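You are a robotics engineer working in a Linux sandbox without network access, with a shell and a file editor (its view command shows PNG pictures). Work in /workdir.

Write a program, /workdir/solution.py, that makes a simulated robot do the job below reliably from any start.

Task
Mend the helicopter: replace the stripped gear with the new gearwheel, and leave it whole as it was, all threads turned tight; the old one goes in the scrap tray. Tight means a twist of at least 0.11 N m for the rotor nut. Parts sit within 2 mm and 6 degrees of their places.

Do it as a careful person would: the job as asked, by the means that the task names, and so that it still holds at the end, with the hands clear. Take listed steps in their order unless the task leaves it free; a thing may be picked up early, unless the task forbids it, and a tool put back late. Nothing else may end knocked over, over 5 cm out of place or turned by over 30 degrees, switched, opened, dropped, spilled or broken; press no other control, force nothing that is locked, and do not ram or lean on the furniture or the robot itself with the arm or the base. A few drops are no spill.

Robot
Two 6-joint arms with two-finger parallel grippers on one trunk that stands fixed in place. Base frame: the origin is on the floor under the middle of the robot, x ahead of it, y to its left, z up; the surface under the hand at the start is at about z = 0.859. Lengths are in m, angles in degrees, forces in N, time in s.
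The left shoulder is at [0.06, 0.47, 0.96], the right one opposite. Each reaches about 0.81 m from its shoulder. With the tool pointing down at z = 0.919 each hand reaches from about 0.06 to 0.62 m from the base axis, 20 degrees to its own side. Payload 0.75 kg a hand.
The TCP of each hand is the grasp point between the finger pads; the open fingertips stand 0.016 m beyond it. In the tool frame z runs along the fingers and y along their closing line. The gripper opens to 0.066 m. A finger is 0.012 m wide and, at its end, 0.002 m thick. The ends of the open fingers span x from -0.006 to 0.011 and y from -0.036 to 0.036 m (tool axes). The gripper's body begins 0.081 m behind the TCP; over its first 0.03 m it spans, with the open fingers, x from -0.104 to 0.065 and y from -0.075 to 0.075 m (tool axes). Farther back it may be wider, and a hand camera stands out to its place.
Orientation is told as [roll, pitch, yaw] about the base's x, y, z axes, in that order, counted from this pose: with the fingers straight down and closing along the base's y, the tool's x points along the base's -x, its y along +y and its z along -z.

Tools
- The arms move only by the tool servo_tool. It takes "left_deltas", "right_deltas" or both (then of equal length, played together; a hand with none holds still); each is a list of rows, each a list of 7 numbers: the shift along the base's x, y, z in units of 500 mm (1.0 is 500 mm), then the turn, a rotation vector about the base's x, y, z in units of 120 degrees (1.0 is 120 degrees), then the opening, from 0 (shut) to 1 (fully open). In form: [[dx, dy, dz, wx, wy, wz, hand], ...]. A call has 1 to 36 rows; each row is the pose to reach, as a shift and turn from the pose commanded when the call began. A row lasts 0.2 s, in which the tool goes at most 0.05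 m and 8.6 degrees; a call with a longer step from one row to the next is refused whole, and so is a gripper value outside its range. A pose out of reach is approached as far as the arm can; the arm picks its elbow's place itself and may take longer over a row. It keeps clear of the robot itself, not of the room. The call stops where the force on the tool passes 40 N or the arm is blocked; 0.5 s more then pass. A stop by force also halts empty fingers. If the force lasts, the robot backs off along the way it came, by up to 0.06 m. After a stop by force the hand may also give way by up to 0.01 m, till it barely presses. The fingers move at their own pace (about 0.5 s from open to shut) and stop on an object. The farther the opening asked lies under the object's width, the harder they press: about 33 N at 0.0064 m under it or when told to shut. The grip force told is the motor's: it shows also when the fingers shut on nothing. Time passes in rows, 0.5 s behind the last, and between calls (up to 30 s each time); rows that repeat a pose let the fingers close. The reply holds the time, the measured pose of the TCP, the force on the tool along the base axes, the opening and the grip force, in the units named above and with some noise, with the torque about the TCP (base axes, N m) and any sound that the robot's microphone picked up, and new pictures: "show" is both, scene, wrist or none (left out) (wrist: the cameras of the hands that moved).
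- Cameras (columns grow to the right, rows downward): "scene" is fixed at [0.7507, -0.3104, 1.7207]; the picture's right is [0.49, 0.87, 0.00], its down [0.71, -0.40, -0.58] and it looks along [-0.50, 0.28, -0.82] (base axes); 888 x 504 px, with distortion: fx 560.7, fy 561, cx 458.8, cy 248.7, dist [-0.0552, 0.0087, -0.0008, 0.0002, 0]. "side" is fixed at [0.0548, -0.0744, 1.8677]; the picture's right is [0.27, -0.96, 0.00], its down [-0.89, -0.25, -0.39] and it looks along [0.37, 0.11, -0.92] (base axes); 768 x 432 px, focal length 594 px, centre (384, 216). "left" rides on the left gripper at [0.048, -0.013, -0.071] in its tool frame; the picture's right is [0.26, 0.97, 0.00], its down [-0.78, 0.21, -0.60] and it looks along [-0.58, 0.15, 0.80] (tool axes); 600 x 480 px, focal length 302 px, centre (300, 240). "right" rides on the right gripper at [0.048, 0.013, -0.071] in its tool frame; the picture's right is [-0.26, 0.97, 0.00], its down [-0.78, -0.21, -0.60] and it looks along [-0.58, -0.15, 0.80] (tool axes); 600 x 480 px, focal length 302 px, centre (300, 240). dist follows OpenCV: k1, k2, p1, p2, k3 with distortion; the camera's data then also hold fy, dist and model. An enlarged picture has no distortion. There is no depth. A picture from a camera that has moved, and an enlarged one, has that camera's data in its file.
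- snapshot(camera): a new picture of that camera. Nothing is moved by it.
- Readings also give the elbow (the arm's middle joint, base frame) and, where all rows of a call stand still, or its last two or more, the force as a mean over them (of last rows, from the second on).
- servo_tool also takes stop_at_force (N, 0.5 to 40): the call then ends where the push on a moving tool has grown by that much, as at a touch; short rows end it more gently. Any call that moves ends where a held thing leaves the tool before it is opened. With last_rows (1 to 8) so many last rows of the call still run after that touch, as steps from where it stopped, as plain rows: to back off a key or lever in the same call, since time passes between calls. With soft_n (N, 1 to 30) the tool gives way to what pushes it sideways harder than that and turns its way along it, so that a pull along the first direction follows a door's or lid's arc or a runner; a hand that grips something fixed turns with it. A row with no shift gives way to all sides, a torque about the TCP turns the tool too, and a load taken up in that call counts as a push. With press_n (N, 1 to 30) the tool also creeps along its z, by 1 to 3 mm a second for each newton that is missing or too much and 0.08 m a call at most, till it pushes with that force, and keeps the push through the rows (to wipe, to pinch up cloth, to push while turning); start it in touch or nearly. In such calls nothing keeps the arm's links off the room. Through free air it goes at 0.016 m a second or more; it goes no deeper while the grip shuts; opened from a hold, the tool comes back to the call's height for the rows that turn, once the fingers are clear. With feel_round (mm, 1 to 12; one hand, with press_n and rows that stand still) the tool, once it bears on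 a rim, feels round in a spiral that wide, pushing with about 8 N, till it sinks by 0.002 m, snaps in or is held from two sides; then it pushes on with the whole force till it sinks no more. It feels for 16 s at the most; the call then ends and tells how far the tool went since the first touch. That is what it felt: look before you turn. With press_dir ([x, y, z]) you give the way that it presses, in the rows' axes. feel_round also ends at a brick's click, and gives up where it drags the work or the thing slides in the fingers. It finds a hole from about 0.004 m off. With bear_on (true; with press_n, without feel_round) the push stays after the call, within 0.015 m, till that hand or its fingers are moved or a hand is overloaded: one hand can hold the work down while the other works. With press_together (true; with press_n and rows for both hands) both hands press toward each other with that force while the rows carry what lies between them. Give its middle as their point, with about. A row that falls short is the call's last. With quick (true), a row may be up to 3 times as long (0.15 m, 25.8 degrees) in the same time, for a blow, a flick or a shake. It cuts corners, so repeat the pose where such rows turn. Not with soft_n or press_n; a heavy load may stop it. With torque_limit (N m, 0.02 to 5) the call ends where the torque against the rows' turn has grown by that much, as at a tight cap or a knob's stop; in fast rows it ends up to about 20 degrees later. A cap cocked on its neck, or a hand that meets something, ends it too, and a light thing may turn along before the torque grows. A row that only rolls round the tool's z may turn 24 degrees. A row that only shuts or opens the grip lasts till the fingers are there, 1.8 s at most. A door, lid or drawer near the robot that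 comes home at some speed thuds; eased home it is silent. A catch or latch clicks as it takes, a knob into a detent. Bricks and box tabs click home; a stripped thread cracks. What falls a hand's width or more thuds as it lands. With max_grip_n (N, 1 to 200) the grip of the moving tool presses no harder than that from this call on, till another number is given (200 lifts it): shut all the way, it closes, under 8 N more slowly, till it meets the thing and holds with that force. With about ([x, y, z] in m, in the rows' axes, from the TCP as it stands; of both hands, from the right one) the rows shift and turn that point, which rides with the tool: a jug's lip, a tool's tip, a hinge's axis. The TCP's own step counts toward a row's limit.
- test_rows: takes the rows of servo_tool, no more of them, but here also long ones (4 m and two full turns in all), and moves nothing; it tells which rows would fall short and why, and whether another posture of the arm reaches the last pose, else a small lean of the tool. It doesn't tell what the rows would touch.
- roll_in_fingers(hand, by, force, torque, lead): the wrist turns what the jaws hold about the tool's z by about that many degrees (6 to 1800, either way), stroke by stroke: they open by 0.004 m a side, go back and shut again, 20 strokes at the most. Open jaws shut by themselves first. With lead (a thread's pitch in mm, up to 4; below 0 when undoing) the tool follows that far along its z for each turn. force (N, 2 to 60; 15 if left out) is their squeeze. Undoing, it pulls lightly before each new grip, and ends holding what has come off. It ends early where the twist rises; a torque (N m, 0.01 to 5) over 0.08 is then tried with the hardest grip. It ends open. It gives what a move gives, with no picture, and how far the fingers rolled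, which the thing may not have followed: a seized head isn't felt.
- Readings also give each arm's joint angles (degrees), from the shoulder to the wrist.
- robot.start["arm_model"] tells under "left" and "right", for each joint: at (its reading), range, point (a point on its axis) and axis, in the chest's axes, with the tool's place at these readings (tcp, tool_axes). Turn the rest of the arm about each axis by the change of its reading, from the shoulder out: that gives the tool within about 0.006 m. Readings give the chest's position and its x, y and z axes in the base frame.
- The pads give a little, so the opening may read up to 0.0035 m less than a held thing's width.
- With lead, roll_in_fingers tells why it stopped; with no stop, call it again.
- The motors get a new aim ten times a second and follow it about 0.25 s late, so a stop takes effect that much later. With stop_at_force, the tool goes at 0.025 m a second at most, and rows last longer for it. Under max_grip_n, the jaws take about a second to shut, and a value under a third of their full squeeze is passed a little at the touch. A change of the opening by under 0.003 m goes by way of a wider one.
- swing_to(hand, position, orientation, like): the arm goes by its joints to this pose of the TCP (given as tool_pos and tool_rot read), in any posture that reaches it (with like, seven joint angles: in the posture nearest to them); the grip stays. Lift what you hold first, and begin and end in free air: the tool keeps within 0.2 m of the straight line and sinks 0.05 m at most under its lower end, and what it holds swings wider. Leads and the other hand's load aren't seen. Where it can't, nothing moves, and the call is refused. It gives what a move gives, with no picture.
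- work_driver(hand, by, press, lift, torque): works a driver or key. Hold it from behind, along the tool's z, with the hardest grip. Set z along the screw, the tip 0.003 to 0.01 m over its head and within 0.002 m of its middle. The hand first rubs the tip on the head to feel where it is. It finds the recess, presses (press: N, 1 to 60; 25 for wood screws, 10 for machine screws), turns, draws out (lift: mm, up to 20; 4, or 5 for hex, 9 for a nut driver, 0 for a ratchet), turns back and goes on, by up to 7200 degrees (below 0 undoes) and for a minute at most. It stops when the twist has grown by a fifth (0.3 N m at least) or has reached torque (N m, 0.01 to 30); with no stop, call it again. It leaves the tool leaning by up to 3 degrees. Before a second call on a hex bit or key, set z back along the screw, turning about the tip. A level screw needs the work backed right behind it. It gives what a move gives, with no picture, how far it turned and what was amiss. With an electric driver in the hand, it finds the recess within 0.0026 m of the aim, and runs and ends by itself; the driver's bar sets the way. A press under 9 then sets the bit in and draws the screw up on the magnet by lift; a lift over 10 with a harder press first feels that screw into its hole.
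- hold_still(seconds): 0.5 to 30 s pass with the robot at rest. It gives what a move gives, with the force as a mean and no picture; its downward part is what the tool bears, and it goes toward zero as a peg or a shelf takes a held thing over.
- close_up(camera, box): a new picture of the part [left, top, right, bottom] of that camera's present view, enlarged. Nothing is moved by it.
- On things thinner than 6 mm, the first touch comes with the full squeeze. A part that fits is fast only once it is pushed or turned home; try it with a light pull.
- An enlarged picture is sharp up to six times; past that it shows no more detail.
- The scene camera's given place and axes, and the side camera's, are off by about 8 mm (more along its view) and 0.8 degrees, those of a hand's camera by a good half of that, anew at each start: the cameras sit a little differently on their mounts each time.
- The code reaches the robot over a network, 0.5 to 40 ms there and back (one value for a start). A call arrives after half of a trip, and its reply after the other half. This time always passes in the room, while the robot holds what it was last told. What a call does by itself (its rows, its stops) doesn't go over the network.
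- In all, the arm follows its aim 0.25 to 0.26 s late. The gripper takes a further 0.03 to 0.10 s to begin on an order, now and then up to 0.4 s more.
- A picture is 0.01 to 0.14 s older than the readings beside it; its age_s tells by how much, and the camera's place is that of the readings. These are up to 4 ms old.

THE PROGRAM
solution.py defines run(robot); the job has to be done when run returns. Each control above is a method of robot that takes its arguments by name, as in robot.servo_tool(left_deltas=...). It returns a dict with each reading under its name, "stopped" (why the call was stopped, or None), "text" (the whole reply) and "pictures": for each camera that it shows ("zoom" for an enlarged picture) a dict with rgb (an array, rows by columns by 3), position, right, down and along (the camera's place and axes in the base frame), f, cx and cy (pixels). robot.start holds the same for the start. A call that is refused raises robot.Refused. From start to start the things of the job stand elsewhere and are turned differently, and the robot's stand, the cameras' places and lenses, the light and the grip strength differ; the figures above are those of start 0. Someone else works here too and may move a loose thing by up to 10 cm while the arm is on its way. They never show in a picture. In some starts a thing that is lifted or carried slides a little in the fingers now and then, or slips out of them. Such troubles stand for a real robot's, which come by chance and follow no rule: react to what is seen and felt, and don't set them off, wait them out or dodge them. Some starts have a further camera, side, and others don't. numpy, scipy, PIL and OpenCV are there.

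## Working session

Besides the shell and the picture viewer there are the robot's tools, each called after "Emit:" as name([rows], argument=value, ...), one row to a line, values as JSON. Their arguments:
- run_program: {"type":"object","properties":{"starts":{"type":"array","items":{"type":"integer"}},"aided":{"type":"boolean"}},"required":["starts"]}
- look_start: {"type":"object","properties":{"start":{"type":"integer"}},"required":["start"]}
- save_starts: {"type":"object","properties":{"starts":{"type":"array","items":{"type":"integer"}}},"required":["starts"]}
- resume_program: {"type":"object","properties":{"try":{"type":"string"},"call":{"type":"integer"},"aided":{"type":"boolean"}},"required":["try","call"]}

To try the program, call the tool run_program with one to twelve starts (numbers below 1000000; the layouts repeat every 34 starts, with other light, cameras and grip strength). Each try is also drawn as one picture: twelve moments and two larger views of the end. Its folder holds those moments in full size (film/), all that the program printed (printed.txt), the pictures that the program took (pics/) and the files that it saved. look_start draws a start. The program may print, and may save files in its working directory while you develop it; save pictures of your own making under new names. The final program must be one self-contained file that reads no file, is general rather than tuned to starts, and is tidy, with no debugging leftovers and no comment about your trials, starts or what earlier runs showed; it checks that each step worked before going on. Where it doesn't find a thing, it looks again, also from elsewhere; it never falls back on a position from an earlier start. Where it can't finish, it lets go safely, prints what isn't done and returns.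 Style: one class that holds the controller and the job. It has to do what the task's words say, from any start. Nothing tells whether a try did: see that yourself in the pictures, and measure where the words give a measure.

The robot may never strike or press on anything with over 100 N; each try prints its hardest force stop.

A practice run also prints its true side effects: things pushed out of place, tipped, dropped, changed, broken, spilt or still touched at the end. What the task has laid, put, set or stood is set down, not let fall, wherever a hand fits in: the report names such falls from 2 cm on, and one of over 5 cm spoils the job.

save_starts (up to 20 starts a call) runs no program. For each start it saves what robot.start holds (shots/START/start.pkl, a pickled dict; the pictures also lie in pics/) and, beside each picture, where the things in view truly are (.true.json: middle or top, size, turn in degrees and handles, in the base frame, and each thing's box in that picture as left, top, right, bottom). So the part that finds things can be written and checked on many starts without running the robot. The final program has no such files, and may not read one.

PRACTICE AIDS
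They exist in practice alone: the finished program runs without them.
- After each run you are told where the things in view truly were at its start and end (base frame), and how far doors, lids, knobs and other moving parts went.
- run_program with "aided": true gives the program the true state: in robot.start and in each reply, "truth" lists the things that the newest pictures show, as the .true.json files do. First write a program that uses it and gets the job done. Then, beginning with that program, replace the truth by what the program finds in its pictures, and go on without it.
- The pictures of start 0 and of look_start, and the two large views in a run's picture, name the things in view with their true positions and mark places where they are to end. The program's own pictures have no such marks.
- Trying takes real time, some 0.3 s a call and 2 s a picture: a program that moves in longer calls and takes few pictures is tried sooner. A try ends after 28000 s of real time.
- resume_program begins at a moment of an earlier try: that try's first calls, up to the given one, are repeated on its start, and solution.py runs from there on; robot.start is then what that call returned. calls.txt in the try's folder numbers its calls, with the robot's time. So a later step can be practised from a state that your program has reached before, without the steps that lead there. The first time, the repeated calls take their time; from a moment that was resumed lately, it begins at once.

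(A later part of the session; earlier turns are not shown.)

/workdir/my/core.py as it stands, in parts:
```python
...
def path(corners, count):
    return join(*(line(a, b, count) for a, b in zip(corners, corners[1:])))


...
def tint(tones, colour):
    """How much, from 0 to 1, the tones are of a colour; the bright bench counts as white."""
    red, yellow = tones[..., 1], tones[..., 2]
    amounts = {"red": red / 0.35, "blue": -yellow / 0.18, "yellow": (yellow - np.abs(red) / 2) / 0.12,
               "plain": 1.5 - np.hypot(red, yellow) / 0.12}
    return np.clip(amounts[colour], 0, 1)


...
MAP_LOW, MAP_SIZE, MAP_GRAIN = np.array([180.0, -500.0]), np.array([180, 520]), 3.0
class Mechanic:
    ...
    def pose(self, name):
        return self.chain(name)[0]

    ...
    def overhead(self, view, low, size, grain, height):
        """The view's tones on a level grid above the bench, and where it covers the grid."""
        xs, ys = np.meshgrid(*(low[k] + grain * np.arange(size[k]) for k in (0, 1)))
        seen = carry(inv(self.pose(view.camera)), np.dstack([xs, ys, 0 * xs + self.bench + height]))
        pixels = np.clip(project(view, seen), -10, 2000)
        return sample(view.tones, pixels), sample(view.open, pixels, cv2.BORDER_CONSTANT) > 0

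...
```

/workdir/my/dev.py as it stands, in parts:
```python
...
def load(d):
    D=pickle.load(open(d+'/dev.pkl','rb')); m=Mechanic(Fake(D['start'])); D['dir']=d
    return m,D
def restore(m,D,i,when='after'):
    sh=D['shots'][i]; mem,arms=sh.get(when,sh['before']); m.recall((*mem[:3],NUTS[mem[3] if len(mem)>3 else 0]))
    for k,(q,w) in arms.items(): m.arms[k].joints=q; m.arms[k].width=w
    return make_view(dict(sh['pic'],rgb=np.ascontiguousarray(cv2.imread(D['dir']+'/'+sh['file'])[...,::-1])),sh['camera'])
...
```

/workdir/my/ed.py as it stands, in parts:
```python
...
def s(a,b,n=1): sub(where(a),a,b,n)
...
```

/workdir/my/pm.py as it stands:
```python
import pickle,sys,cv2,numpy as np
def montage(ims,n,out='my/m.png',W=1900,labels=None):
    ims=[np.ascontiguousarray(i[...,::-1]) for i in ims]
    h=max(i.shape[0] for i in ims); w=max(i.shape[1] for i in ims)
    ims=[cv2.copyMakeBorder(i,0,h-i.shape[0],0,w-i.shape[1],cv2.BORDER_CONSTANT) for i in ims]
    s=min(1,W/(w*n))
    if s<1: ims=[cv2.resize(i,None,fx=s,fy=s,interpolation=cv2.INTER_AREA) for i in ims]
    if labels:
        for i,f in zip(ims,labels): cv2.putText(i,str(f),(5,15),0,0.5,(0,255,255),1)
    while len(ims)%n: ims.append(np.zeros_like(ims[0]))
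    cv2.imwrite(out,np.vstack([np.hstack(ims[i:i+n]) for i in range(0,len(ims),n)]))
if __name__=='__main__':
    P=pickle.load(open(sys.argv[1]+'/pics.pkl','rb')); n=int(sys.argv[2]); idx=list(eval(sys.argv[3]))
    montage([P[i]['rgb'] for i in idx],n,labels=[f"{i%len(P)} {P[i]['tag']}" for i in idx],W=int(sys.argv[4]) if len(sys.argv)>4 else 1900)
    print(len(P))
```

```bash
cd /workdir; cat my/baretest.py; cat my/dev.py; cat src/e_class.py
```

```text
from dev import *
from pm import montage
ims=[]
for i in eval(sys.argv[1]):
    s=pickle.load(open(f'shots/{i}/start.pkl','rb')); m=Mechanic(Fake(s)); v=make_view(s['pictures']['left'],'left camera')
    low,size,g=np.array([150,-150]),np.array([200,300]),3.0
    tones,cov=m.overhead(v,low,size,g,0)
    slope=np.sqrt((cv2.Sobel(tones,-1,1,0)**2+cv2.Sobel(tones,-1,0,1)**2).sum(2))/8
    plain=cov&(slope<0.03)&(tones[...,0]>-0.8)&(tint(tones,'plain')>0.3)
    plain=cv2.morphologyEx(plain.astype(np.uint8),cv2.MORPH_OPEN,np.ones((3,3)))
    n,lab=cv2.connectedComponents(plain,connectivity=4); bare=lab==1+np.bincount(lab.ravel())[1:].argmax()
    t=v.tones; v.tones=v.rgb; im=m.overhead(v,low,size,g,0)[0]*cov[...,None]
    im2=im.copy(); im2[bare]=(im2[bare]*0.6+np.array([0,100,0])).astype(np.uint8)
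    ims.append(np.hstack([im,im2]).astype(np.uint8))
montage(ims,4)
import sys,pickle,os,traceback
sys.path.insert(0,'/workdir/my')
import core
from core import *
np.set_printoptions(precision=2,suppress=True,linewidth=200)
def draw(m,view,names=None,k=1):
    img=cv2.resize(view.rgb,None,fx=k,fy=k,interpolation=cv2.INTER_CUBIC) if k!=1 else view.rgb.copy()
    cols=[(0,255,0),(255,0,255),(0,255,255),(255,255,0)]
    for j,n in enumerate(names or [n for n in m.nodes if n in m.things]):
        for p in (m.edges_in_sight(view,n).pixels+.5)*k-.5:
            cv2.circle(img,tuple(int(x) for x in np.round(p*16)),13,cols[j%4],-1,cv2.LINE_AA,4)
    return img
NAMES={'nut':'rotor nut','rotor head':'rotor head','swashplate':'swashplate','bridge':'bearing bridge','old gear':'stripped gear','new gear':'gearwheel','helicopter':'model helicopter','scrap tray':'scrap tray'}
class Spy:
    def __init__(s,robot): s.r=robot; s.start=robot.start; s.Refused=robot.Refused; s.log=[]; s.n=0; s.truth={t['name']:t for t in robot.start.get('truth',[])}
    def __getattr__(s,name):
        def f(**k):
            r=getattr(s.r,name)(**k); s.n+=1
            for t in r.get('truth') or []:
                if 'centre' in t: s.truth[t['name']]=t
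            s.log.append((s.n,name,k,{a:b for a,b in r.items() if a!='pictures'})); s.last=r
            return r
        return f
class Dev(Mechanic):
    def __init__(s,robot):
        s.shots=[]; s.tag=''; s.out=open('trace.txt','w')
        super().__init__(Spy(robot))
    def say(s,*a,loud=False):
        print(s.robot.n,*a,file=s.out,flush=True)
        if loud: print(s.robot.n,*a)
    def photograph(s,camera):
        v=super().photograph(camera); s.note(v,s.robot.last['pictures'][camera]); return v
    def enlarge(s,view,point,times):
        v=super().enlarge(view,point,times); s.note(v,s.robot.last['pictures']['zoom']); return v
    def note(s,v,pic):
        v.shot=dict(n=s.robot.n,tag=s.tag,camera=v.camera,pic={k:x for k,x in pic.items() if k!='rgb'},before=s.state(),truth=s.robot.last.get('truth'),file=f'shot{len(s.shots):03d}.png')
        cv2.imwrite(v.shot['file'],pic['rgb'][...,::-1]); s.shots.append(v.shot); s.lastview=v
    def state(s):
        mem=s.remember(); return ((*mem[:3],mem[3].quarters),{k:(a.joints.copy(),a.width) for k,a in s.arms.items()})
    def fit(s,views,*a,**k):
        super().fit(views,*a,**k)
        for v in views:
            if hasattr(v,'shot'): v.shot['after']=s.state()
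    def lock(s,view,*a,**k):
        r=super().lock(view,*a,**k)
        if hasattr(view,'shot'): view.shot['after']=s.state()
        return r
    def trials(s,view,name,reach):
        s.scores=[]
        for x in super().trials(view,name,reach): s.scores.append(round(float(x),2)); yield x
    def confirm(s,view,name,*a,**k):
        r=super().confirm(view,name,*a,**k); N=s.nodes[name]; P=N.pose
        if hasattr(view,'shot'): view.shot['after']=s.state()
        t=s.robot.truth.get(NAMES[name])
        s.say('  see#%d'%(len(s.shots)-1),name+('/%d'%s.things[name].quarters if name=='nut' else ''),'in',N.parent,r,s.scores,P[:3,3].round(1),'h %.1f t %.1f'%(heading(P),tilt(P)),*([t['centre'],t['yaw'],t['tilt']] if t else []))
        return r
    def sight_fingers(s,side):
        r=super().sight_fingers(side); s.say('fingers %.2f'%r); return r
    def attempt(s,step,*a):
        s.tag=step.__name__+' '+' '.join(map(str,a)); s.say('STEP',s.tag,'t=%.0f'%s.reply['clock']); 
        def logged(*a):
            try: return step(*a)
            except (InterruptedError,RuntimeError) as e: s.say('MISHAP',s.tag,e); raise
        return super().attempt(logged,*a)
    def settle(s,side,goal,**k):
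        n=s.robot.n
        try: super().settle(side,goal,**k)
        finally: s.say('  settle',s.robot.n-n,(carry(s.pose(side),FINGERTIP)-carry(goal,FINGERTIP)).round(1))
    def glide(s,side,*g,**k):
        super().glide(side,*g,**k)
        if not k.get('free',True):
            L=s.load(side); s.status('  push miss %s'%gap(s.pose(side),g[-1])[:3].round(1)+(' foot %s h %.1f'%(s.on_mast(L)[:3,3].round(1),heading(s.on_mast(L))) if L else ''),side,loud=False)
    def close_on(s,side,*a,**k):
        try: super().close_on(side,*a,**k)
        finally: s.status('  shut',side,loud=False)
    def roll(s,side,d,**k):
        r=super().roll(side,d,**k); s.status('  roll %.0f turns %.2f '%(d,s.nut_turns)+str([s.robot.truth[NAMES[n]]['yaw'] for n in ('nut','rotor head','swashplate','helicopter') if NAMES[n] in s.robot.truth]),side,loud=False); return r
    def height_of_held_nut(s):
        r=super().height_of_held_nut(); s.say('  nut height %.1f'%r); return r
    def choose_grip(s,*a,**k):
        r=super().choose_grip(*a,**k)
        if sys._getframe(1).f_code.co_name=='reach_for' or not r: s.say('grip',a,r)
        return r
    def choose_spot(s,*a,**k):
        r=super().choose_spot(*a,**k); s.say('spot',a,(inv(s.pose('helicopter'))@r)[:2,3].round(),round(heading(r))); return r
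    def command(s,tool,**k):
        r=super().command(tool,**k)
        if r['stopped']: s.say('STOPPED',r['stopped'][:90])
        if r['stopped'] and 'held thing' in r['stopped']:
            for side in SIDES:
                L=s.load(side)
                if L:
                    t=s.robot.truth.get(NAMES[L]); P=s.pose(L); T=s.pose(side)
                    s.say('SLIP',L,'g',s.lastgrip,'height %.0f'%(P[2,3]-s.bench),'on mast',s.on_mast(L)[:2,3].round(),'moved (tool x,y)',t and (T[:3,:3].T@np.r_[np.array(t['centre'][:2])*1e3-P[:2,3],0])[:2].round(),t and (t['centre'],t['tilt']),loud=True)
        s.lastgrip=max(r['left_grip_force'],r['right_grip_force'])
        if 'sound' in r['text'].lower() or 'heard' in r['text'].lower(): s.say('TEXT',[l for l in r['text'].split('\n') if 'sound' in l.lower() or 'heard' in l.lower()])
        return r
    def status(s,tag,side='left',loud=True):
        r=s.reply; T=s.pose(side); H=s.pose('helicopter') if 'helicopter' in s.nodes else np.eye(4)
        s.say(tag,'tip',carry(inv(H)@T,FINGERTIP),'yaw %.1f tilt %.1f'%(heading(T),180-tilt(T)),'F',r[side+'_wrist_force'],'Tz',r[side+'_wrist_torque'][2],'w %.1f'%s.arms[side].width,'g',r[side+'_grip_force'],r['stopped'] or '',loud=loud)
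    def checkpoint(s,**extra):
        pickle.dump(({k:v for k,v in s.__dict__.items() if k not in('robot','out','shots','lastview')},s.robot.start,extra),open(f'ckpt{s.robot.n}.pkl','wb'))
    def steps(s): return super().steps()[getattr(s,'stepno',0):]
    def save(s):
        pickle.dump(dict(bare=s.bare,shots=s.shots,log=s.robot.log,start=s.robot.start),open('dev.pkl','wb'))
def main(robot,job,cls=Dev,resume=None):
    if resume:
        d,start,extra=pickle.load(open('/workdir/runs/%s/ckpt%d.pkl'%resume,'rb'))
        m=cls.__new__(cls); m.__dict__.update(d); m.robot=Spy(robot); m.robot.start=start; m.robot.n=resume[1]; m.shots=[]; m.out=open('trace.txt','w')
    else: m=cls(robot)
    try: job(m)
    except Exception: traceback.print_exc(file=sys.stdout)
    m.save()
class Fake:
    Refused=Exception
    def __init__(s,start): s.start=start
def load(d):
    D=pickle.load(open(d+'/dev.pkl','rb')); m=Mechanic(Fake(D['start'])); D['dir']=d
    return m,D
def restore(m,D,i,when='after'):
    sh=D['shots'][i]; mem,arms=sh.get(when,sh['before']); m.recall((*mem[:3],NUTS[mem[3] if len(mem)>3 else 0]))
    for k,(q,w) in arms.items(): m.arms[k].joints=q; m.arms[k].width=w
    return make_view(dict(sh['pic'],rgb=np.ascontiguousarray(cv2.imread(D['dir']+'/'+sh['file'])[...,::-1])),sh['camera'])
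if __name__=='__main__':
    from pm import montage
    m,D=load(sys.argv[1]); N=len(D['shots']); idx=list(eval(sys.argv[3])) if len(sys.argv)>3 else range(N); ims=[]
    idx=[i for i in idx if i<N]
    for i in idx:
        v=restore(m,D,i); ims.append(v.rgb if len(sys.argv)>4 and sys.argv[4]=='raw' else draw(m,v))
    montage(ims,int(sys.argv[2]),out='/workdir/my/m.png',labels=[f"{i%N} c{D['shots'][i]['n']} {D['shots'][i]['tag']}" for i in idx]); print(N)

# ---------------------------------------------------------------- controller and job

SIDES = ("left", "right")
OTHER = dict(zip(SIDES, SIDES[::-1]))
BENCH = 868.0  # nominal height of the work board
DEPTHS = (0, 18, 36)  # how far under it a part is sought, for it may have fallen over the front edge
CRUISE = 168.0  # fingers and loads travel this high over it
LIGHT_GRIP, GRIP, FIRM_GRIP = 6.0, 25.0, 200.0  # N: to carry, to draw off or fit, to turn the nut
GAPE, SQUEEZE = 16.0, 8.5  # how much wider than a part the jaws open round it, and how much narrower they press
STROKE = 300.0  # degrees that the wrist turns the nut in one grip
THREAD_TURNS = 6.0  # from the nut's seat to where it comes off
TIGHT, JAM = 0.11, 0.08  # N m: the twist that is asked, and one that a free nut never needs
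SWERVES = (0, 11, -11)  # degrees round the shoulder between views of one thing
TIPPING = (-38, 42)  # degrees that the hand leans before and after it tips the nut over
ASIDES = [(0, 0)] * 2 + [polar(radius, angle)[:2] for radius in (0.9, 1.6) for angle in (0, 180, 90, 270)]
MAP_LOW, MAP_SIZE, MAP_GRAIN = np.array([180.0, -500.0]), np.array([180, 520]), 3.0


class Mechanic:
    """Keeps one estimate of arms, cameras and things, moves by it, and does the repair."""

    def __init__(self, robot):
        self.robot = robot
        self.random = np.random.default_rng(0)
        self.arms = {side: make_arm(robot.start, side) for side in SIDES}
        self.things = {**THINGS, **FINGERS}
        self.nodes = {}
        self.doubt = np.zeros((0, 0))
        self.take_readings(robot.start)
        for side, arm in self.arms.items():
            arm.mount = inv(forward(arm, arm.joints)[0]) @ camera_pose(robot.start["pictures"][side])
            self.distrust(side)
        self.refresh_hands()
        self.place("scene camera", None, camera_pose(robot.start["pictures"]["scene"]), spread(8, 0.8))
        self.bench = BENCH
        self.bare = np.zeros(MAP_SIZE[::-1], bool)
        self.working, self.calibrated = "left", set()
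        self.mishaps = 0
        self.home = None
        self.nut_turns = 0.0
        self.twists = []

    # ------------------------------------------------------------ the estimate

    def place(self, name, parent, pose, sigma):
        """Put a thing at a pose in its parent's frame, forgetting what was known of it."""
        if name in self.nodes:
            slot = self.nodes[name].slot
        else:
            slot = slice(len(self.doubt), len(self.doubt) + 6)
            self.doubt = np.pad(self.doubt, (0, 6))
        self.nodes[name] = SimpleNamespace(parent=parent, pose=pose, slot=slot)
        self.doubt[slot, :] = self.doubt[:, slot] = 0
        self.loosen(name, sigma)

    def loosen(self, name, sigma):
        slot = self.nodes[name].slot
        self.doubt[slot, slot] += np.diag(sigma ** 2)

    def distrust(self, side):
        """Forget what is known of the errors in an arm's readings and its camera's mount."""
        self.arms[side].offset[:] = 0
        self.place(f"{side} arm", None, None, np.radians([1.0, 0.6, 0.6, 2.5, 2.5, 2.5]))
        self.place(f"{side} camera", side, self.arms[side].mount, spread(4, 0.5))

    def stand(self, name, pose, mm, degrees, height=0.0):
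        """Believe a thing to stand upright on the bench, under a pose."""
        place = (*pose[:2, 3], self.bench + height)
        self.place(name, None, upright(place, heading(pose)), spread((mm, mm, 1), (0.1, 0.1, degrees)))

    def suppose(self, name, pose):
        """Believe a thing to stand somewhere near a pose; at the board's edge a part may lie lower."""
        brink = name in PARTS and pose[0, 3] < self.front_edge() + 30
        self.stand(name, pose, 12, 4, brink * min(pose[2, 3] - self.bench, 0))
        self.loosen(name, spread((0, 0, 8 if brink else 2), 0))

    def lost(self, name):
        slot = self.nodes[name].slot
        return self.doubt[slot, slot][0, 0] > 10 ** 2

    def spin(self, name, degrees):
        node, change = self.nodes[name], adjoint(upright(degrees=-degrees))
        node.pose = node.pose @ upright(degrees=degrees)
        self.doubt[node.slot] = change @ self.doubt[node.slot]
        self.doubt[:, node.slot] = self.doubt[:, node.slot] @ change.T

    def thread(self, name, height, degrees=0.0):
        """Believe a part to be on the mast."""
        self.place(name, "helicopter", upright((0, 0, height), degrees), spread(0.2, (0.2, 0.2, 1)))

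    def on_mast(self, name):
        return inv(self.pose("helicopter")) @ self.pose(name)

    def load(self, side):
        return (self.group(side)[1:] or [None])[0]

    def chain(self, name):
        """A thing's pose in the base frame, and the twist that each unknown gives it."""
        if name is None:
            return np.eye(4), np.zeros((6, len(self.doubt)))
        node = self.nodes[name]
        pose, slopes = self.chain(node.parent)
        if node.pose is None:
            arm = self.arms[name.split()[0]]
            pose, slopes[:, node.slot] = forward(arm, arm.joints + arm.offset)
        else:
            pose = pose @ node.pose
            slopes[:, node.slot] = adjoint(pose)
        return pose, slopes

    def pose(self, name):
        return self.chain(name)[0]

    def group(self, name):
        """A thing and the parts that sit on it."""
        return [name] + [n for n in THINGS if n in self.nodes and self.nodes[n].parent == name]

    def correct(self, step):
        for name, node in self.nodes.items():
            if node.pose is None:
                self.arms[name.split()[0]].offset += step[node.slot]
            else:
                node.pose = node.pose @ twist(step[node.slot])

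    def remember(self):
        return ({name: SimpleNamespace(**vars(node)) for name, node in self.nodes.items()},
                [arm.offset.copy() for arm in self.arms.values()], self.doubt.copy(), self.things["nut"])

    def recall(self, memory):
        nodes, offsets, doubt, self.things["nut"] = memory
        self.nodes = {name: SimpleNamespace(**vars(node)) for name, node in nodes.items()}
        self.doubt = doubt.copy()
        for arm, offset in zip(self.arms.values(), offsets):
            arm.offset = offset.copy()

    # ------------------------------------------------------------ seeing

    def photograph(self, camera):
        reply = self.robot.snapshot(camera=camera)
        return make_view(reply["pictures"][camera], f"{camera} camera")

    def enlarge(self, view, point, times):
        half = view.size / times / 2
        middle = np.clip(project(view, carry(inv(self.pose(view.camera)), point)), half, view.size - half)
        corners = np.r_[middle - half, middle + half].tolist()
        reply = self.robot.close_up(camera=view.camera.split()[0], box=corners)
        return make_view(reply["pictures"]["zoom"], view.camera)

    def edges_in_sight(self, view, name, alone=False):
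        """Where the edges of a thing should show, and how they move with the unknowns."""
        shape, (pose, slopes) = self.things[name].shape, self.chain(name)
        camera, camera_slopes = self.chain(view.camera)
        eye, to_camera = camera[:3, 3], inv(camera)
        local = outline(shape, carry(inv(pose), eye))
        points = carry(pose, local)
        seen = carry(to_camera, points)
        pixels = project(view, seen)
        along = project(view, carry(to_camera @ pose, local + 0.1 * shape.along)) - pixels
        good = (seen[:, 2] > 10) & (norm(along, axis=1) * seen[:, 2] / view.f > 0.03)
        if not alone:
            good &= (pixels > 3).all(1) & (pixels < view.size - 4).all(1)
        for other in [name] if alone else [n for n in self.nodes if n in self.things]:
            into = inv(self.pose(other))
            apart = not self.nodes[name].parent and other not in self.group(name)
            skin = -1.0 if "finger" in other and other != name else -2.0 if apart else 0.35
            good[good] = ~hidden(self.things[other].shape, carry(into, points[good]), carry(into, eye), skin)
        points, seen, normals = points[good], seen[good], unit(along[good])[:, ::-1] * [-1, 1]
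        pull = np.c_[normals, -(normals * seen[:, :2]).sum(1) / seen[:, 2]] * (view.f / seen[:, 2:])
        pull = pull @ camera[:3, :3].T
        return SimpleNamespace(local=local[good], pixels=pixels[good], normals=normals,
                               slopes=np.c_[pull, np.cross(points, pull)] @ (slopes - camera_slopes))

    def fit(self, views, names, widths=(4, 2.5, 1.5, 1.0), head_start=None):
        """Refine the estimate so that the things' edges fall on edges in the views."""
        total = np.zeros(len(self.doubt)) if head_start is None else head_start.copy()
        self.correct(total)
        identity, firmness = np.eye(len(total)), np.zeros_like(self.doubt)
        for width in widths:
            found = [(view, self.edges_in_sight(view, name)) for view in views for name in names]
            found = [(e.slopes, *steps_along(view, e.pixels, e.normals, int(3 * width + 2)))
                     for view, e in found if len(e.pixels)]
            if not found:
                return
            slopes, offsets, weights = (np.vstack(column) for column in zip(*found))
            sigma = np.clip(1.5 * np.sqrt((slopes @ self.doubt * slopes).sum(1)), 1.0, width)
            step = np.zeros_like(total)
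            for _ in range(4):
                left = offsets - (slopes @ step)[:, None]
                share = weights * np.exp(-0.5 * (left / sigma[:, None]) ** 2)
                mass = share.sum(1)
                miss = (share * left).sum(1) / (mass + 1e-9) + slopes @ (step + total)
                trust = mass / (mass + 0.15) / (1.8 * sigma) ** 2
                firmness = slopes.T @ (slopes * trust[:, None])
                step = solve(identity + self.doubt @ firmness, self.doubt @ (slopes.T @ (trust * miss))) - total
            self.correct(step)
            total += step
        self.doubt = solve(identity + self.doubt @ firmness, self.doubt)
        self.doubt = (self.doubt + self.doubt.T) / 2

    def evidence(self, view, name):
        """For each sample of a thing's edges, how well it shows where it is believed to be."""
        if not hasattr(view, "sharp"):
            view.sharp = edge_maps(view.tones, 0)
        edges = self.edges_in_sight(view, name)
        u, v = np.round(edges.pixels).astype(int).T
        return view.sharp[direction(edges.normals), v, u]

    def match(self, view, names):
        scores = np.concatenate([self.evidence(view, name) for name in names])
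        return scores.sum() / max(len(scores), 25)

    def coloured(self, view, name):
        """Whether a small loose part shows its colour where it is believed to be; others pass by shape."""
        about = self.things[name]
        if name not in PARTS or name == "rotor head" or self.nodes[name].parent:
            return True
        pixels = project(view, carry(inv(self.pose(view.camera)) @ self.pose(name), about.paint))
        return tint(sample(view.tones, pixels[None]), about.colour).mean() > 0.2

    def sight_heading(self, view, name):
        """Try every heading of a part against a view, and keep one that shows clearly better."""
        period, scores = self.things[name].period, []
        for _ in range(period // 2):
            scores.append(self.match(view, [name]))
            self.spin(name, 2)
        best = 2 * np.argmax(scores) * (max(scores) > scores[0] + 0.025)
        self.spin(name, wrap(best, period) - period)

    def sight_boss(self, view):
        """Either way up the nut has the same outline: see whether its boss is on top."""
        memory, score, about = self.remember(), self.evidence(view, "nut").sum(), self.things["nut"]
        other = self.things["nut"] = NUTS[2 - about.quarters]
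        self.nodes["nut"].pose = self.nodes["nut"].pose @ frame((0, 0, about.middle - other.middle))
        self.fit([view], ["nut"])
        if self.evidence(view, "nut").sum() < score + 3:
            self.recall(memory)

    def guesses(self, view, names, count=3):
        """Likely corrections of the estimate, found by trying many against the view's edges."""
        if not hasattr(view, "soft"):
            view.soft = edge_maps(view.tones, 2)
        (pose, slopes), (camera, camera_slopes) = self.chain(names[0]), self.chain(view.camera)
        edges = [self.edges_in_sight(view, name, alone=len(names) == 1) for name in names]
        points = np.vstack([carry(inv(pose) @ self.pose(n), e.local) for n, e in zip(names, edges)])
        layers = direction(np.vstack([e.normals for e in edges]))
        if len(points) < 10:
            return []
        some = self.random.permutation(len(points))[:160]
        points, layers = points[some].astype(np.float32), layers[some]
        slopes = inv(adjoint(pose)) @ (slopes - camera_slopes)
        covariance = slopes @ self.doubt @ slopes.T + np.diag(spread(0.05, 0.02) ** 2)
        root, seen = np.linalg.cholesky(covariance), inv(camera) @ pose
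        maps = np.pad(view.soft, ((0, 0), (1, 1), (1, 1)))

        def score(draws):
            steps = draws @ root.T
            axes = (seen[:3, :3] @ Rotation.from_rotvec(steps[:, 3:]).as_matrix()).astype(np.float32)
            spots = points @ axes.transpose(0, 2, 1) + carry(seen, steps[:, :3])[:, None].astype(np.float32)
            pixels = np.clip(project(view, spots) + 1.5, 0, view.size + 1).astype(np.int32)
            return maps[layers, pixels[..., 1], pixels[..., 0]].mean(1) - 0.002 * (draws ** 2).sum(1)

        draws = self.random.normal(size=(12000, 6)) * 1.3
        scores = np.concatenate([score(some) for some in np.split(draws, 6)])
        best = np.argsort(-scores)[:40]
        draws, scores = draws[best], scores[best]
        for stride in (0.4, 0.25, 0.15, 0.1, 0.06, 0.03):
            trials = draws[:, None] + stride * self.random.normal(size=(len(draws), 40, 6))
            trials[:, 0] = draws
            scores = score(trials.reshape(-1, 6)).reshape(len(draws), -1)
            draws, scores = trials[np.arange(len(draws)), scores.argmax(1)], scores.max(1)
        chosen = []
        for step in draws[np.argsort(-scores)] @ root.T:
            pixels = project(view, carry(seen @ twist(step), points))
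            if len(chosen) < count and all(np.median(norm(pixels - p, axis=1)) > 4 for _, p in chosen):
                chosen.append((step, pixels))
        return [self.doubt @ slopes.T @ solve(covariance, step) for step, _ in chosen]

    def lock(self, view, names):
        """Search widely for things that stand together, keep the best fit and rate it."""
        memory = self.remember()
        results = [(0.0, memory)]
        for guess in self.guesses(view, names):
            self.fit([view], names, head_start=guess)
            results.append((self.match(view, names), self.remember()))
            self.recall(memory)
        score, memory = max(results, key=lambda result: result[0])
        self.recall(memory)
        return score

    def sight_fingers(self, side):
        """Find how the hand camera is mounted from the dark outline of the fingers."""
        view = self.photograph(side)
        light = cv2.GaussianBlur(view.tones[..., 0], (0, 0), 1.5)
        camera = self.nodes[view.camera]
        fingers, points, normals = [f"{side} finger 1", f"{side} finger -1"], [], []
        for name in fingers:
            edges = self.edges_in_sight(view, name, alone=True)
            seen = inv(camera.pose) @ self.nodes[name].pose
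            inside = project(view, carry(seen, [3, 6 * int(name.split()[-1]), -4]))
            outward = np.sign(((edges.pixels - inside) * edges.normals).sum(1))
            points.append(carry(seen, edges.local))
            normals.append(edges.normals * outward[:, None])
        grid = np.stack(np.meshgrid(*[np.arange(-12, 12.1)] * 3), -1).reshape(-1, 3)
        pixels, normals = project(view, np.vstack(points) - grid[:, None]), np.vstack(normals)
        contrast = sample(light, pixels + 4 * normals) - sample(light, pixels - 4 * normals)
        guess = np.zeros(len(self.doubt))
        guess[camera.slot][:3] = grid[np.clip(contrast, -0.6, 0.6).mean(1).argmax()]
        self.fit([view], fingers, head_start=guess)
        return self.match(view, fingers)
```

```bash
cd /workdir; cat src/g_moving.py src/d_pictures.py; ls runs/043_start255 runs/043_start255/pics | head -40
```

```text
    # ------------------------------------------------------------ moving

    def take_readings(self, reply):
        self.reply = reply
        for side, arm in self.arms.items():
            axes = Rotation.from_euler("xyz", reply[f"{side}_tool_rot"], degrees=True).as_matrix()
            pose = frame(np.array(reply[f"{side}_tool_pos"]) * 1e3, axes @ DOWN)
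            arm.joints = backward(arm, pose, np.radians(reply[f"{side}_joint angles"])[JOINTS])
            arm.width = reply[f"{side}_width"] * 1e3

    def refresh_hands(self):
        for side, arm in self.arms.items():
            self.place(side, f"{side} arm", np.eye(4), spread(0.3, 0.12))
            for s in (1, -1):
                self.place(f"{side} finger {s}", side, frame((0, s * arm.width / 2, 0)), spread((0, 0.3, 0), 0))

    def command(self, tool, **arguments):
        self.take_readings(getattr(self.robot, tool)(**arguments))
        self.refresh_hands()
        return self.reply

    def play(self, side, aims, degrees_a_row=8, **options):
        """Send the arm through commanded poses."""
        arm, limit = self.arms[side], np.array([45.0, np.radians(degrees_a_row)])
        rows, last = [], arm.aim
        for aim in aims:
            step = gap(aim, last)
            count = int(np.ceil(max(1, *(norm(step.reshape(2, 3), axis=1) / limit))))
            rows += [moved(last, step * (k + 1) / count) for k in range(count)]
            last = aim
        while rows:
            deltas = []
            while rows and len(deltas) < 36:
                delta = gap(rows[0], arm.aim) / np.repeat([500, np.radians(120)], 3)
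                if norm(delta.reshape(2, 3), axis=1).max() > 0.95:
                    break
                deltas.append([*delta.tolist(), arm.opening])
                last = rows.pop(0)
            stopped = self.command("servo_tool", **{f"{side}_deltas": deltas}, **options)["stopped"]
            arm.aim = last
            if not stopped and norm(gap(last, aim_for(arm, arm.joints))[:3]) > 30:
                stopped = "it fell short"
            if stopped:
                self.command("hold_still", seconds=1.0)
                arm.way[:], arm.astray = 0, True
                arm.aim = aim_for(arm, arm.joints)
            name = self.load(side)
            if name and arm.width < self.things[name].across - 5:
                self.release(name)
                raise InterruptedError(f"the {name} slipped out of the fingers")
            if stopped:
                raise InterruptedError(f"the {side} arm stopped: {stopped}")

    def round_mast(self, name):
        x, y, z = self.on_mast(name)[:3, 3]
        return np.hypot(x, y) < 4 and z < MAST_TOP + 10

    def release(self, name):
        """Believe a part that has left the hand to have sunk straight down."""
        if self.round_mast(name):
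            self.thread(name, THREAD_TOP if name == "nut" else self.things[name].seat, heading(self.on_mast(name)))
        else:
            self.suppose(name, self.pose(name))

    def glide(self, side, *goals, pace=25.0, free=True):
        """Move the tool straight through poses, at pace mm a row, leading each joint by its friction."""
        arm, aims = self.arms[side], []
        joints = arm.joints + arm.offset
        start = forward(arm, joints)[0]
        self.loosen(f"{side} arm", np.full(6, np.radians(0.006) * np.sqrt(norm(gap(goals[-1], start)[:3]))))
        for goal in goals:
            step = gap(goal, start)
            count = int(np.ceil(max(1, norm(step[:3]) / pace, norm(step[3:]) * 200 / pace)))
            for k in range(count):
                pose = moved(start, step * (k + 1) / count)
                if headroom(arm, pose) < -30:
                    raise RuntimeError(f"the {side} arm does not reach so far")
                ahead = backward(arm, raised(pose, min(0, headroom(arm, pose))), joints)
                moving = np.abs(ahead - joints) > np.radians(0.06) / count
                arm.way = np.where(moving, np.sign(ahead - joints), arm.way)
                joints = ahead
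                aims.append(aim_for(arm, joints - arm.offset))
            start = goal
        self.play(side, aims + aims[-1:] * 3)
        if free:
            miss = np.clip(arm.joints + arm.offset - joints, -0.01, 0.01)
            arm.trim = np.clip(arm.trim + 0.35 * miss, -0.012, 0.012)

    def cruising(self, side, pose):
        """The pose raised so that fingers and load clear everything, as far as the arm reaches."""
        arm, load, points = self.arms[side], self.load(side), FINGERTIP[None]
        if load:
            points = np.vstack([points, carry(self.nodes[load].pose, self.things[load].bulk)])
        for _ in range(3):
            pose = moved(pose, overbend(arm, pose))
            rise = max(0.0, self.bench + CRUISE - carry(pose, points)[:, 2].min())
            pose = raised(pose, min(rise, headroom(arm, pose)))
        return pose

    def route(self, side, start, goal):
        """The corners of the way between two places; a small load goes round the nose, not over it."""
        if self.load(side) in (None, "rotor head"):
            return np.array([start, goal])
        mast = self.pose("helicopter")
        ends = carry(inv(mast), [start, goal])[:, :2]
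        order = np.argsort(norm(ends, axis=1))
        (near, far), back = ends[order], np.sign(mast[0, 0])
        corners = [carry(mast, (65 * back, y, CRUISE + 15)) for y in (50, 170)
                   if norm(near) < 30 and abs(far[0]) < 65 and far[1] > y + 20]
        corners = [corner for corner in corners if headroom(self.arms[side], pointing_down(corner)) > -10]
        return np.array([start, *corners[::order[1] - order[0]], goal])

    def travel(self, side, goal):
        """Rise, and go over everything to above a pose; the wrist never rolls through its limit."""
        arm = self.arms[side]
        if arm.astray:
            self.glide(side, self.cruising(side, self.pose(side)), pace=8, free=False)
            self.swing(side, forward(arm, arm.joints)[0], np.degrees(np.insert(arm.joints, 2, 0)))
        start = self.pose(side)
        spin = (wrist_roll(arm, goal) + azimuth(arm, goal[:3, 3])
                - wrist_roll(arm, start) - azimuth(arm, start[:3, 3]))
        lean = turn([0, 0, np.radians(-spin)]) @ gap(goal, upright(degrees=spin) @ start)[3:]
        corners = self.route(side, start[:3, 3], goal[:3, 3])
        covered = np.r_[0, np.cumsum(norm(np.diff(corners[:, :2], axis=0), axis=1) + 0.01)]
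        count = int(np.ceil(max(covered[-1] / 24, abs(spin) / 7, np.degrees(norm(lean)) / 5)))

        def under_way(share):
            x, y = (np.interp(share * covered[-1], covered, corners[:, k]) for k in (0, 1))
            z = start[2, 3] + share * (goal[2, 3] - start[2, 3])
            return upright((x, y, z), spin * share) @ frame(axes=turn(lean * share) @ start[:3, :3])

        self.glide(side, *(self.cruising(side, under_way(share)) for share in (0, 0, *np.linspace(0, 1, count + 1))))

    def swing(self, side, aim, posture):
        """Command a pose outright, so that the steps that follow count from a known one."""
        arm = self.arms[side]
        angles = Rotation.from_matrix(aim[:3, :3] @ DOWN).as_euler("xyz", degrees=True)
        arm.astray = False
        self.command("swing_to", hand=side, position=(aim[:3, 3] / 1e3).tolist(), orientation=angles.tolist(),
                     like=[float(angle) for angle in posture])
        arm.aim, arm.trim = aim, np.zeros(6)

    def rest(self, side):
        """Go high and to the side, out of the way of the other arm and the scene camera."""
        arm, outward = self.arms[side], 25 if side == "left" else -25
        goal = pointing_down((*(arm.shoulder + polar(260, outward))[:2], BENCH + 280), outward)
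        if arm.aim is None:
            self.swing(side, goal, (-25, -15, 0, 90, 0, 105, 0))
        else:
            self.travel(side, goal)

    def roll(self, side, degrees, **options):
        """Turn the wrist alone, counterclockwise as seen from above."""
        arm = self.arms[side]
        count = 1 + int(abs(degrees) / 20.5)
        aims = [arm.aim @ upright(degrees=-degrees * (k + 1) / count) for k in range(count)]
        arm.way[5] = np.sign(degrees * forward(arm, arm.joints)[1][5, 5])
        self.play(side, aims + aims[-1:] * 2, degrees_a_row=23, **options)

    def bear(self, side, newtons):
        """Lean down on what the hand holds or touches; with 0, neither push nor pull."""
        arm = self.arms[side]
        pose, screws = forward(arm, arm.joints + arm.offset)
        levers = -(adjoint(frame(-pose[:3, 3])) @ screws)[2] / 1e3
        arm.way = np.where(np.abs(levers) > 0.08, np.sign(levers * newtons), 0)
        step = gap(aim_for(arm, arm.joints + newtons * levers / STIFFNESS), arm.aim)
        self.play(side, [moved(arm.aim, step * share) for share in (0.4, 0.7, 1.0)])

    def set_jaws(self, side, width, **options):
        arm = self.arms[side]
        arm.opening = float(np.clip(width / 66, 0, 1))
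        self.play(side, [arm.aim] * 4, **options)

    def open_empty_hands(self):
        for side, arm in self.arms.items():
            if arm.opening * 66 < max(arm.width - 2, 1) and not self.load(side):
                self.set_jaws(side, arm.width + GAPE)

    def settle(self, side, goal, within=1.0, level=1.8):
        """Bring the fingertips to rest at the goal, coming slowly from above."""
        for lenience in (1, 1, 1, 1.2, 1.5, 2, 2.5, 3):
            miss = carry(self.pose(side), FINGERTIP) - carry(goal, FINGERTIP)
            aside, above = norm(miss[:2]), miss[2]
            if aside < within * lenience and abs(above) < level + lenience - 1:
                return
            if abs(above) < level:
                self.glide(side, raised(goal, above), pace=0.5)
                continue
            if above < 4:
                self.glide(side, raised(goal, 6), pace=4)
            self.glide(side, goal, pace=1.0)
        raise InterruptedError(f"the {side} hand does not get to its place")

# ---------------------------------------------------------------- pictures

def camera_pose(picture):
    axes = np.array([picture["right"], picture["down"], picture["along"]]).T
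    return frame(np.array(picture["position"]) * 1e3, Rotation.from_matrix(axes).as_matrix())


def make_view(picture, camera):
    rgb, f = picture["rgb"], picture["f"]
    centre = np.array([picture["cx"], picture["cy"]]) - 0.5
    if picture.get("dist") is not None:
        lens = np.array([[f, 0, centre[0]], [0, picture.get("fy", f), centre[1]], [0, 0, 1]])
        ideal = np.array([[f, 0, centre[0]], [0, f, centre[1]], [0, 0, 1]])
        rgb = cv2.undistort(rgb, lens, np.array(picture["dist"], float), None, ideal)
    r, g, b = cv2.split(np.log(cv2.GaussianBlur(rgb.astype(np.float32), (0, 0), 0.9) + 40))
    tones = np.dstack([(r + g + b) / 3, r - g, 0.7 * ((r + g) / 2 - b)])
    bright = tones[..., 0] >= np.percentile(tones[..., 0], 70)
    tones -= np.median(tones[bright], axis=0)
    return SimpleNamespace(camera=camera, rgb=rgb, tones=tones, f=f, centre=centre,
                           size=np.array(rgb.shape[1::-1]), open=np.ones(rgb.shape[:2], np.uint8))


def project(view, points):
    return view.centre + view.f * points[..., :2] / np.maximum(points[..., 2:], 1e-3)


def sample(image, pixels, border=cv2.BORDER_REPLICATE):
    pixels = pixels.astype(np.float32)
    return cv2.remap(image, pixels[..., 0], pixels[..., 1], cv2.INTER_LINEAR, borderMode=border)


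def steps_along(view, pixels, normals, reach):
    """The strongest colour steps along each normal: their offsets in pixels, and weights."""
    offsets = np.arange(-reach - 2.0, reach + 2.5)
    rays = pixels[:, None] + offsets[None, :, None] * normals[:, None]
    aside = normals[:, None, ::-1] * [1, -1]
    profile = sum(sample(view.tones, rays + k * aside) for k in (-1.5, 0, 1.5)) / 3
    slope = norm(profile[:, 2:] - profile[:, :-2], axis=2) / 2
    a, b, c = slope[:, :-2], slope[:, 1:-1], slope[:, 2:]
    peaks = np.where((b > a) & (b >= c), b, 0)
    places = offsets[2:-2] + np.clip((a - c) / np.minimum(2 * (a - 2 * b + c), -1e-9), -0.5, 0.5)
    best = np.argsort(-peaks, axis=1)[:, :4]
    peaks = np.take_along_axis(peaks, best, 1)
    weights = np.clip((peaks - 0.008) / 0.03, 0, 1) * (0.5 + 0.5 * np.clip(peaks / 0.15, 0, 1))
    return np.take_along_axis(places, best, 1), weights


def tint(tones, colour):
    """How much, from 0 to 1, the tones are of a colour; the bright bench counts as white."""
    red, yellow = tones[..., 1], tones[..., 2]
    amounts = {"red": red / 0.35, "blue": -yellow / 0.18, "yellow": (yellow - np.abs(red) / 2) / 0.12,
               "plain": 1.5 - np.hypot(red, yellow) / 0.12}
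    return np.clip(amounts[colour], 0, 1)


def direction(normals):
    return np.round(np.arctan2(normals[:, 1], normals[:, 0]) / (np.pi / 8)).astype(int) % 8


def edge_maps(tones, width):
    """For eight directions, how much like an edge the picture is about each pixel."""
    gx, gy = cv2.Sobel(tones, -1, 1, 0) / 8, cv2.Sobel(tones, -1, 0, 1) / 8
    xx, xy, yy = (gx * gx).sum(2), (gx * gy).sum(2), (gy * gy).sum(2)
    strength = np.clip((np.sqrt(xx + yy) - 0.008) / 0.04, 0, 1)
    maps = []
    for angle in np.arange(8) * np.pi / 8:
        c, s = float(np.cos(angle)), float(np.sin(angle))
        edge = ((c * c * xx + 2 * c * s * xy + s * s * yy) / (xx + yy + 1e-9)) ** 3 * strength
        edge = cv2.GaussianBlur(cv2.dilate(edge, np.ones((2 * width + 1,) * 2)), (0, 0), max(width, 0.7))
        maps.append(edge - 0.7 * cv2.blur(edge, (41, 41)))
    return np.array(maps)

runs/043_start255:
calls.txt
dev.pkl
film
film.png
pics
printed.txt
shot000.png
shot001.png
shot002.png
shot003.png
shot004.png
shot005.png
shot006.png
shot007.png
shot008.png
shot009.png
shot010.png
shot011.png
shot012.png
shot013.png
shot014.png
shot015.png
shot016.png
shot017.png
shot018.png
shot019.png
shot020.png
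shot021.png
shot022.png
shot023.png
shot024.png
shot025.png
shot026.png
shot027.png
shot028.png
shot029.png
shot030.png
shot031.png
shot032.png
```

```bash
cd /workdir; ls runs; cat > my/baremaps.py <<'E'
from dev import *
from pm import montage
import glob
ims=[];labs=[]
for d in sorted(glob.glob('/workdir/runs/*/dev.pkl'))[-int(sys.argv[1]):]:
    D=pickle.load(open(d,'rb'))
    if 'bare' not in D: continue
    im=np.dstack([D['bare'].astype(np.uint8)*200]*3).copy()
    for t in D['start'].get('truth',[]):
        if 'centre' in t:
            c=((np.array(t['centre'][:2])*1e3-MAP_LOW)/MAP_GRAIN).astype(int)
            cv2.circle(im,(int(c[0]),int(c[1])),4,(255,0,0) if 'tray' in t['name'] else (0,160,0),-1)
    ims.append(im); labs.append(d.split('/')[-2][4:])
montage(ims,8,out='/workdir/my/m.png',labels=labs)
E
cd my; python3 baremaps.py 16
```

```text
003_start0
004_start0
005_start0
005_start1
006_start0
007_start0
007_start6
008_start0
009_start0
010_start0
011_start0
012_start0
013_start0
014_start0
014_start19
014_start2
014_start31
014_start32
014_start5
015_start19
016_start0
016_start19
016_start32
017_start0
018_start0
018_start19
018_start32
019_start19
019_start4
020_start0
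020_start19
020_start31
020_start5
021_start101
021_start102
021_start103
021_start104
021_start105
021_start106
021_start107
021_start108
021_start109
021_start110
021_start111
021_start112
022_start0
022_start101
022_start105
022_start109
022_start110
022_start111
023_start2
023_start23
024_start2
024_start23
024_start9
025_start2
025_start23
026_start200
026_start201
027_start202
027_start203
027_start204
027_start205
027_start206
027_start207
027_start208
027_start209
027_start210
027_start211
027_start212
027_start213
028_start205
028_start206
028_start208
028_start209
028_start212
029_start2
029_start31
029_start9
030_start2
030_start23
030_start9
031_start214
031_start215
031_start216
031_start217
031_start218
031_start219
031_start220
031_start221
031_start222
031_start223
031_start224
031_start225
032_start214
032_start217
033_start214
033_start217
034_start214
034_start217
035_start214
035_start217
036_start214
036_start219
037_start226
037_start227
037_start228
037_start229
037_start230
037_start231
037_start232
037_start233
037_start234
037_start235
037_start236
037_start237
038_start238
038_start239
038_start240
038_start241
038_start242
038_start243
038_start244
038_start245
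038_start246
038_start247
038_start248
038_start249
039_start230
039_start236
039_start241
039_start245
040_start250
040_start251
040_start252
040_start253
040_start254
040_start255
040_start256
040_start257
040_start258
040_start259
040_start260
040_start261
041_start262
041_start263
041_start264
041_start265
041_start266
041_start267
041_start268
041_start269
041_start270
041_start271
041_start272
042_start251
042_start255
042_start262
042_start264
043_start251
043_start255
```

View /workdir/my/m.png

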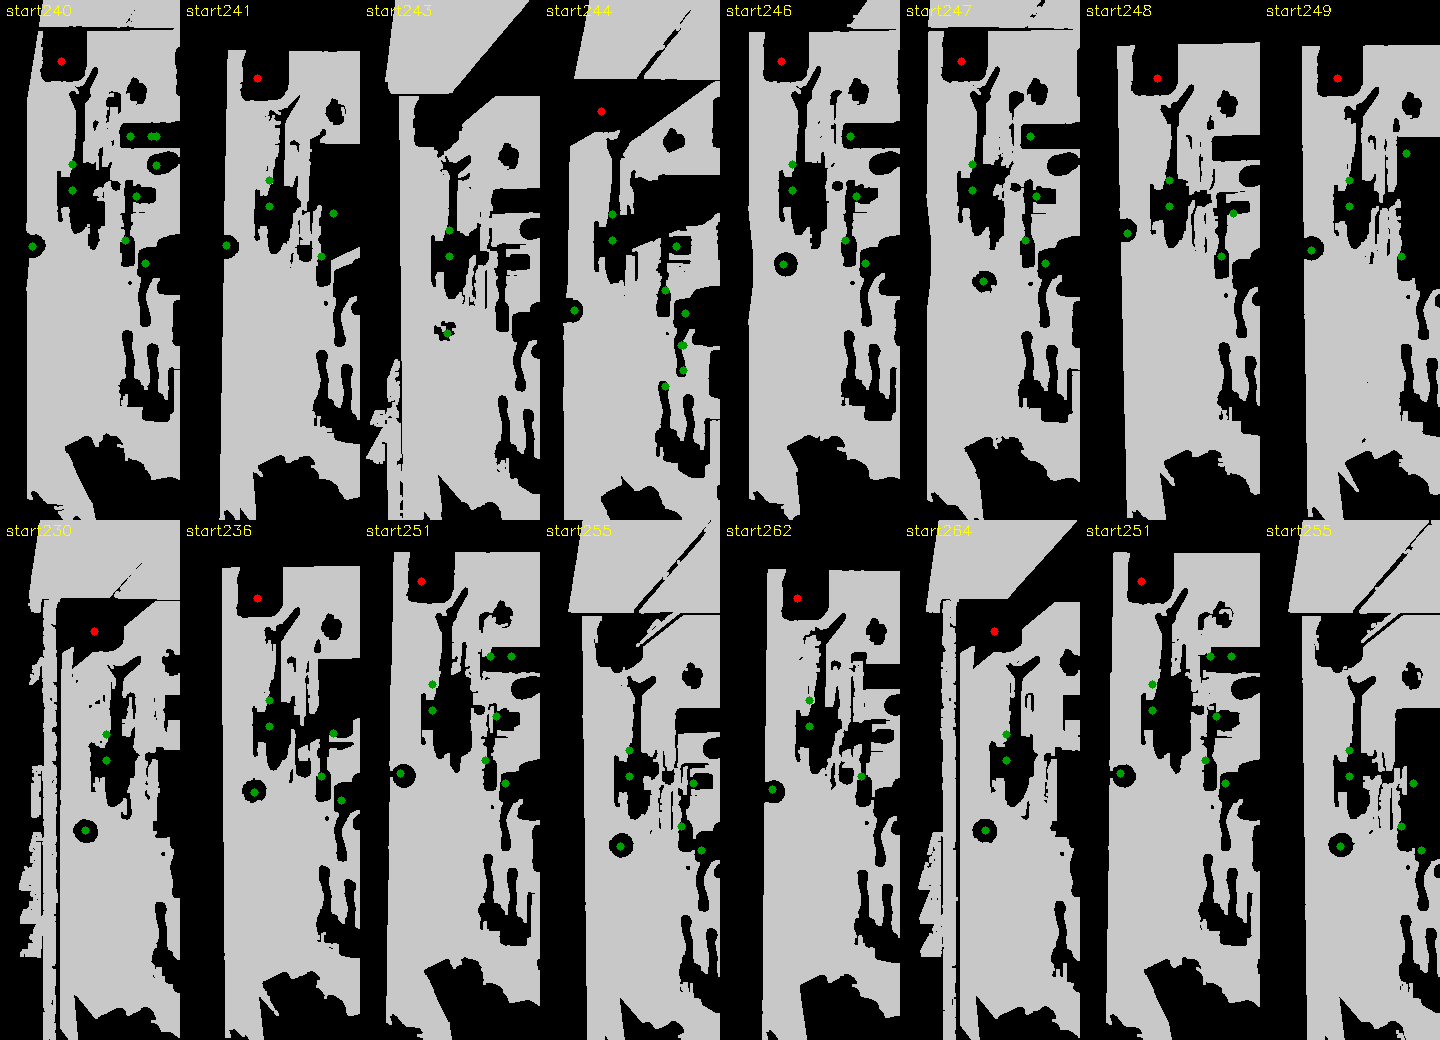

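```bash
cd /workdir; cat my/ed.py; cat > my/chart2.py <<'E'
from dev import *
from pm import montage
import glob
def plain_of(m,view):
    tones, covered = m.overhead(view, MAP_LOW, MAP_SIZE, MAP_GRAIN, 0)
    slope = norm(np.dstack([cv2.Sobel(tones, -1, 1, 0), cv2.Sobel(tones, -1, 0, 1)]), axis=2) / 8
    plain = covered & (slope < 0.045) & (tones[..., 0] > -0.9) & (tint(tones, "plain") > 0.2)
    return cv2.morphologyEx(plain.astype(np.uint8), cv2.MORPH_OPEN, np.ones((3, 3)))
out={}
for d in sorted(glob.glob('/workdir/runs/*/dev.pkl')):
    if int(d.split('/')[-2][:3])<31: continue
    try: m,D=load(os.path.dirname(d))
    except Exception as e: print(d,e); continue
    if 'bare' not in D: continue
    idx=[i for i,s in enumerate(D['shots']) if s['tag'].startswith('get_ready') and s['camera']=='left camera' and 'after' not in s]
    P=[]
    for i in idx:
        try: v=restore(m,D,i,'before')
        except Exception as e: continue
        if 'helicopter' not in m.nodes: continue
        m.bench=m.pose('helicopter')[2,3]
        P.append((plain_of(m,v),m.pose('left')[:3,3]))
    if P: out[d.split('/')[-2]]=(P,D['bare'],m.pose('helicopter')[:3,3]); print(d.split('/')[-2],len(P),end='; ')
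pickle.dump(out,open('/tmp/plains.pkl','wb'))
E
cd my; python3 chart2.py
```

```text
def sub(f,a,b,n=1):
    s=open(f).read(); assert s.count(a)==n,(f,a,s.count(a)); open(f,'w').write(s.replace(a,b))
def between(f,a,b,new):
    s=open(f).read(); i=s.index(a); j=s.index(b,i) if b else len(s); open(f,'w').write(s[:i]+new+s[j:])
import glob
def where(a):
    r=[f for f in sorted(glob.glob('/workdir/src/[a-z]_*.py')) if a in open(f).read()]; assert len(r)==1,(a,r); return r[0]
def s(a,b,n=1): sub(where(a),a,b,n)
def btw(a,b,new): between(where(a),a,b,new)
031_start214 7; 031_start215 7; 031_start216 7; 031_start217 7; 031_start219 7; 031_start220 7; 031_start221 7; 031_start222 7; 031_start223 7; 031_start224 7; 031_start225 7; 032_start217 7; 033_start214 7; 033_start217 7; 034_start214 7; 034_start217 7; 035_start214 7; 035_start217 7; 036_start214 7; 036_start219 7; 037_start226 7; 037_start227 7; 037_start228 7; 037_start229 7; 037_start232 7; 037_start234 7; 037_start235 7; 037_start236 7; 037_start237 7; 038_start238 7; 038_start239 7; 038_start240 7; 038_start241 7; 038_start243 7; 038_start244 7; 038_start246 7; 038_start247 7; 038_start248 7; 038_start249 7; 039_start230 7; 039_start236 7; 042_start251 7; 042_start255 7; 042_start262 7; 042_start264 14; 043_start251 7; 043_start255 7; 
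```

```bash
cd /workdir/my; cat > chart3.py <<'E'
from dev import *
from pm import montage
out=pickle.load(open('/tmp/plains.pkl','rb'))
def largest(mask):
    patches = cv2.connectedComponents(mask.astype(np.uint8), connectivity=4)[1]
    return patches == 1 + np.bincount(patches.ravel(), minlength=2)[1:].argmax()
def new(P):
    plains=[p for p,_ in P[-7:]]
    bare=largest(plains[len(plains)//2]) 
    bare=max((largest(p) for p in plains[2:-1]),key=np.sum)
    for p in plains*2:
        count,patches=cv2.connectedComponents(p,connectivity=4)
        known = np.flatnonzero(np.bincount(patches[bare], minlength=count)[1:] > 150)
        bare=bare|np.isin(patches-1,known)
    return bare
def new2(old):
    return largest(cv2.morphologyEx(old.astype(np.uint8),cv2.MORPH_OPEN,np.ones((5,5))))
seen=set(); ims=[];labs=[]
for k,(P,old,h) in list(out.items())[::-1]:
    n=k.split('start')[1]
    if n in seen: continue
    seen.add(n)
    a=new(P); b=new2(old)
    im=np.dstack([old*200,a*200,b*200]).astype(np.uint8)
    ims.append(im); labs.append(n)
print(len(ims))
lo=int(sys.argv[1])
montage(ims[lo:lo+18],9,out='/workdir/my/m.png',labels=labs[lo:lo+18])
E
python3 chart3.py 0; cp m.png m1.png; python3 chart3.py 18
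```

```text
35
35
```

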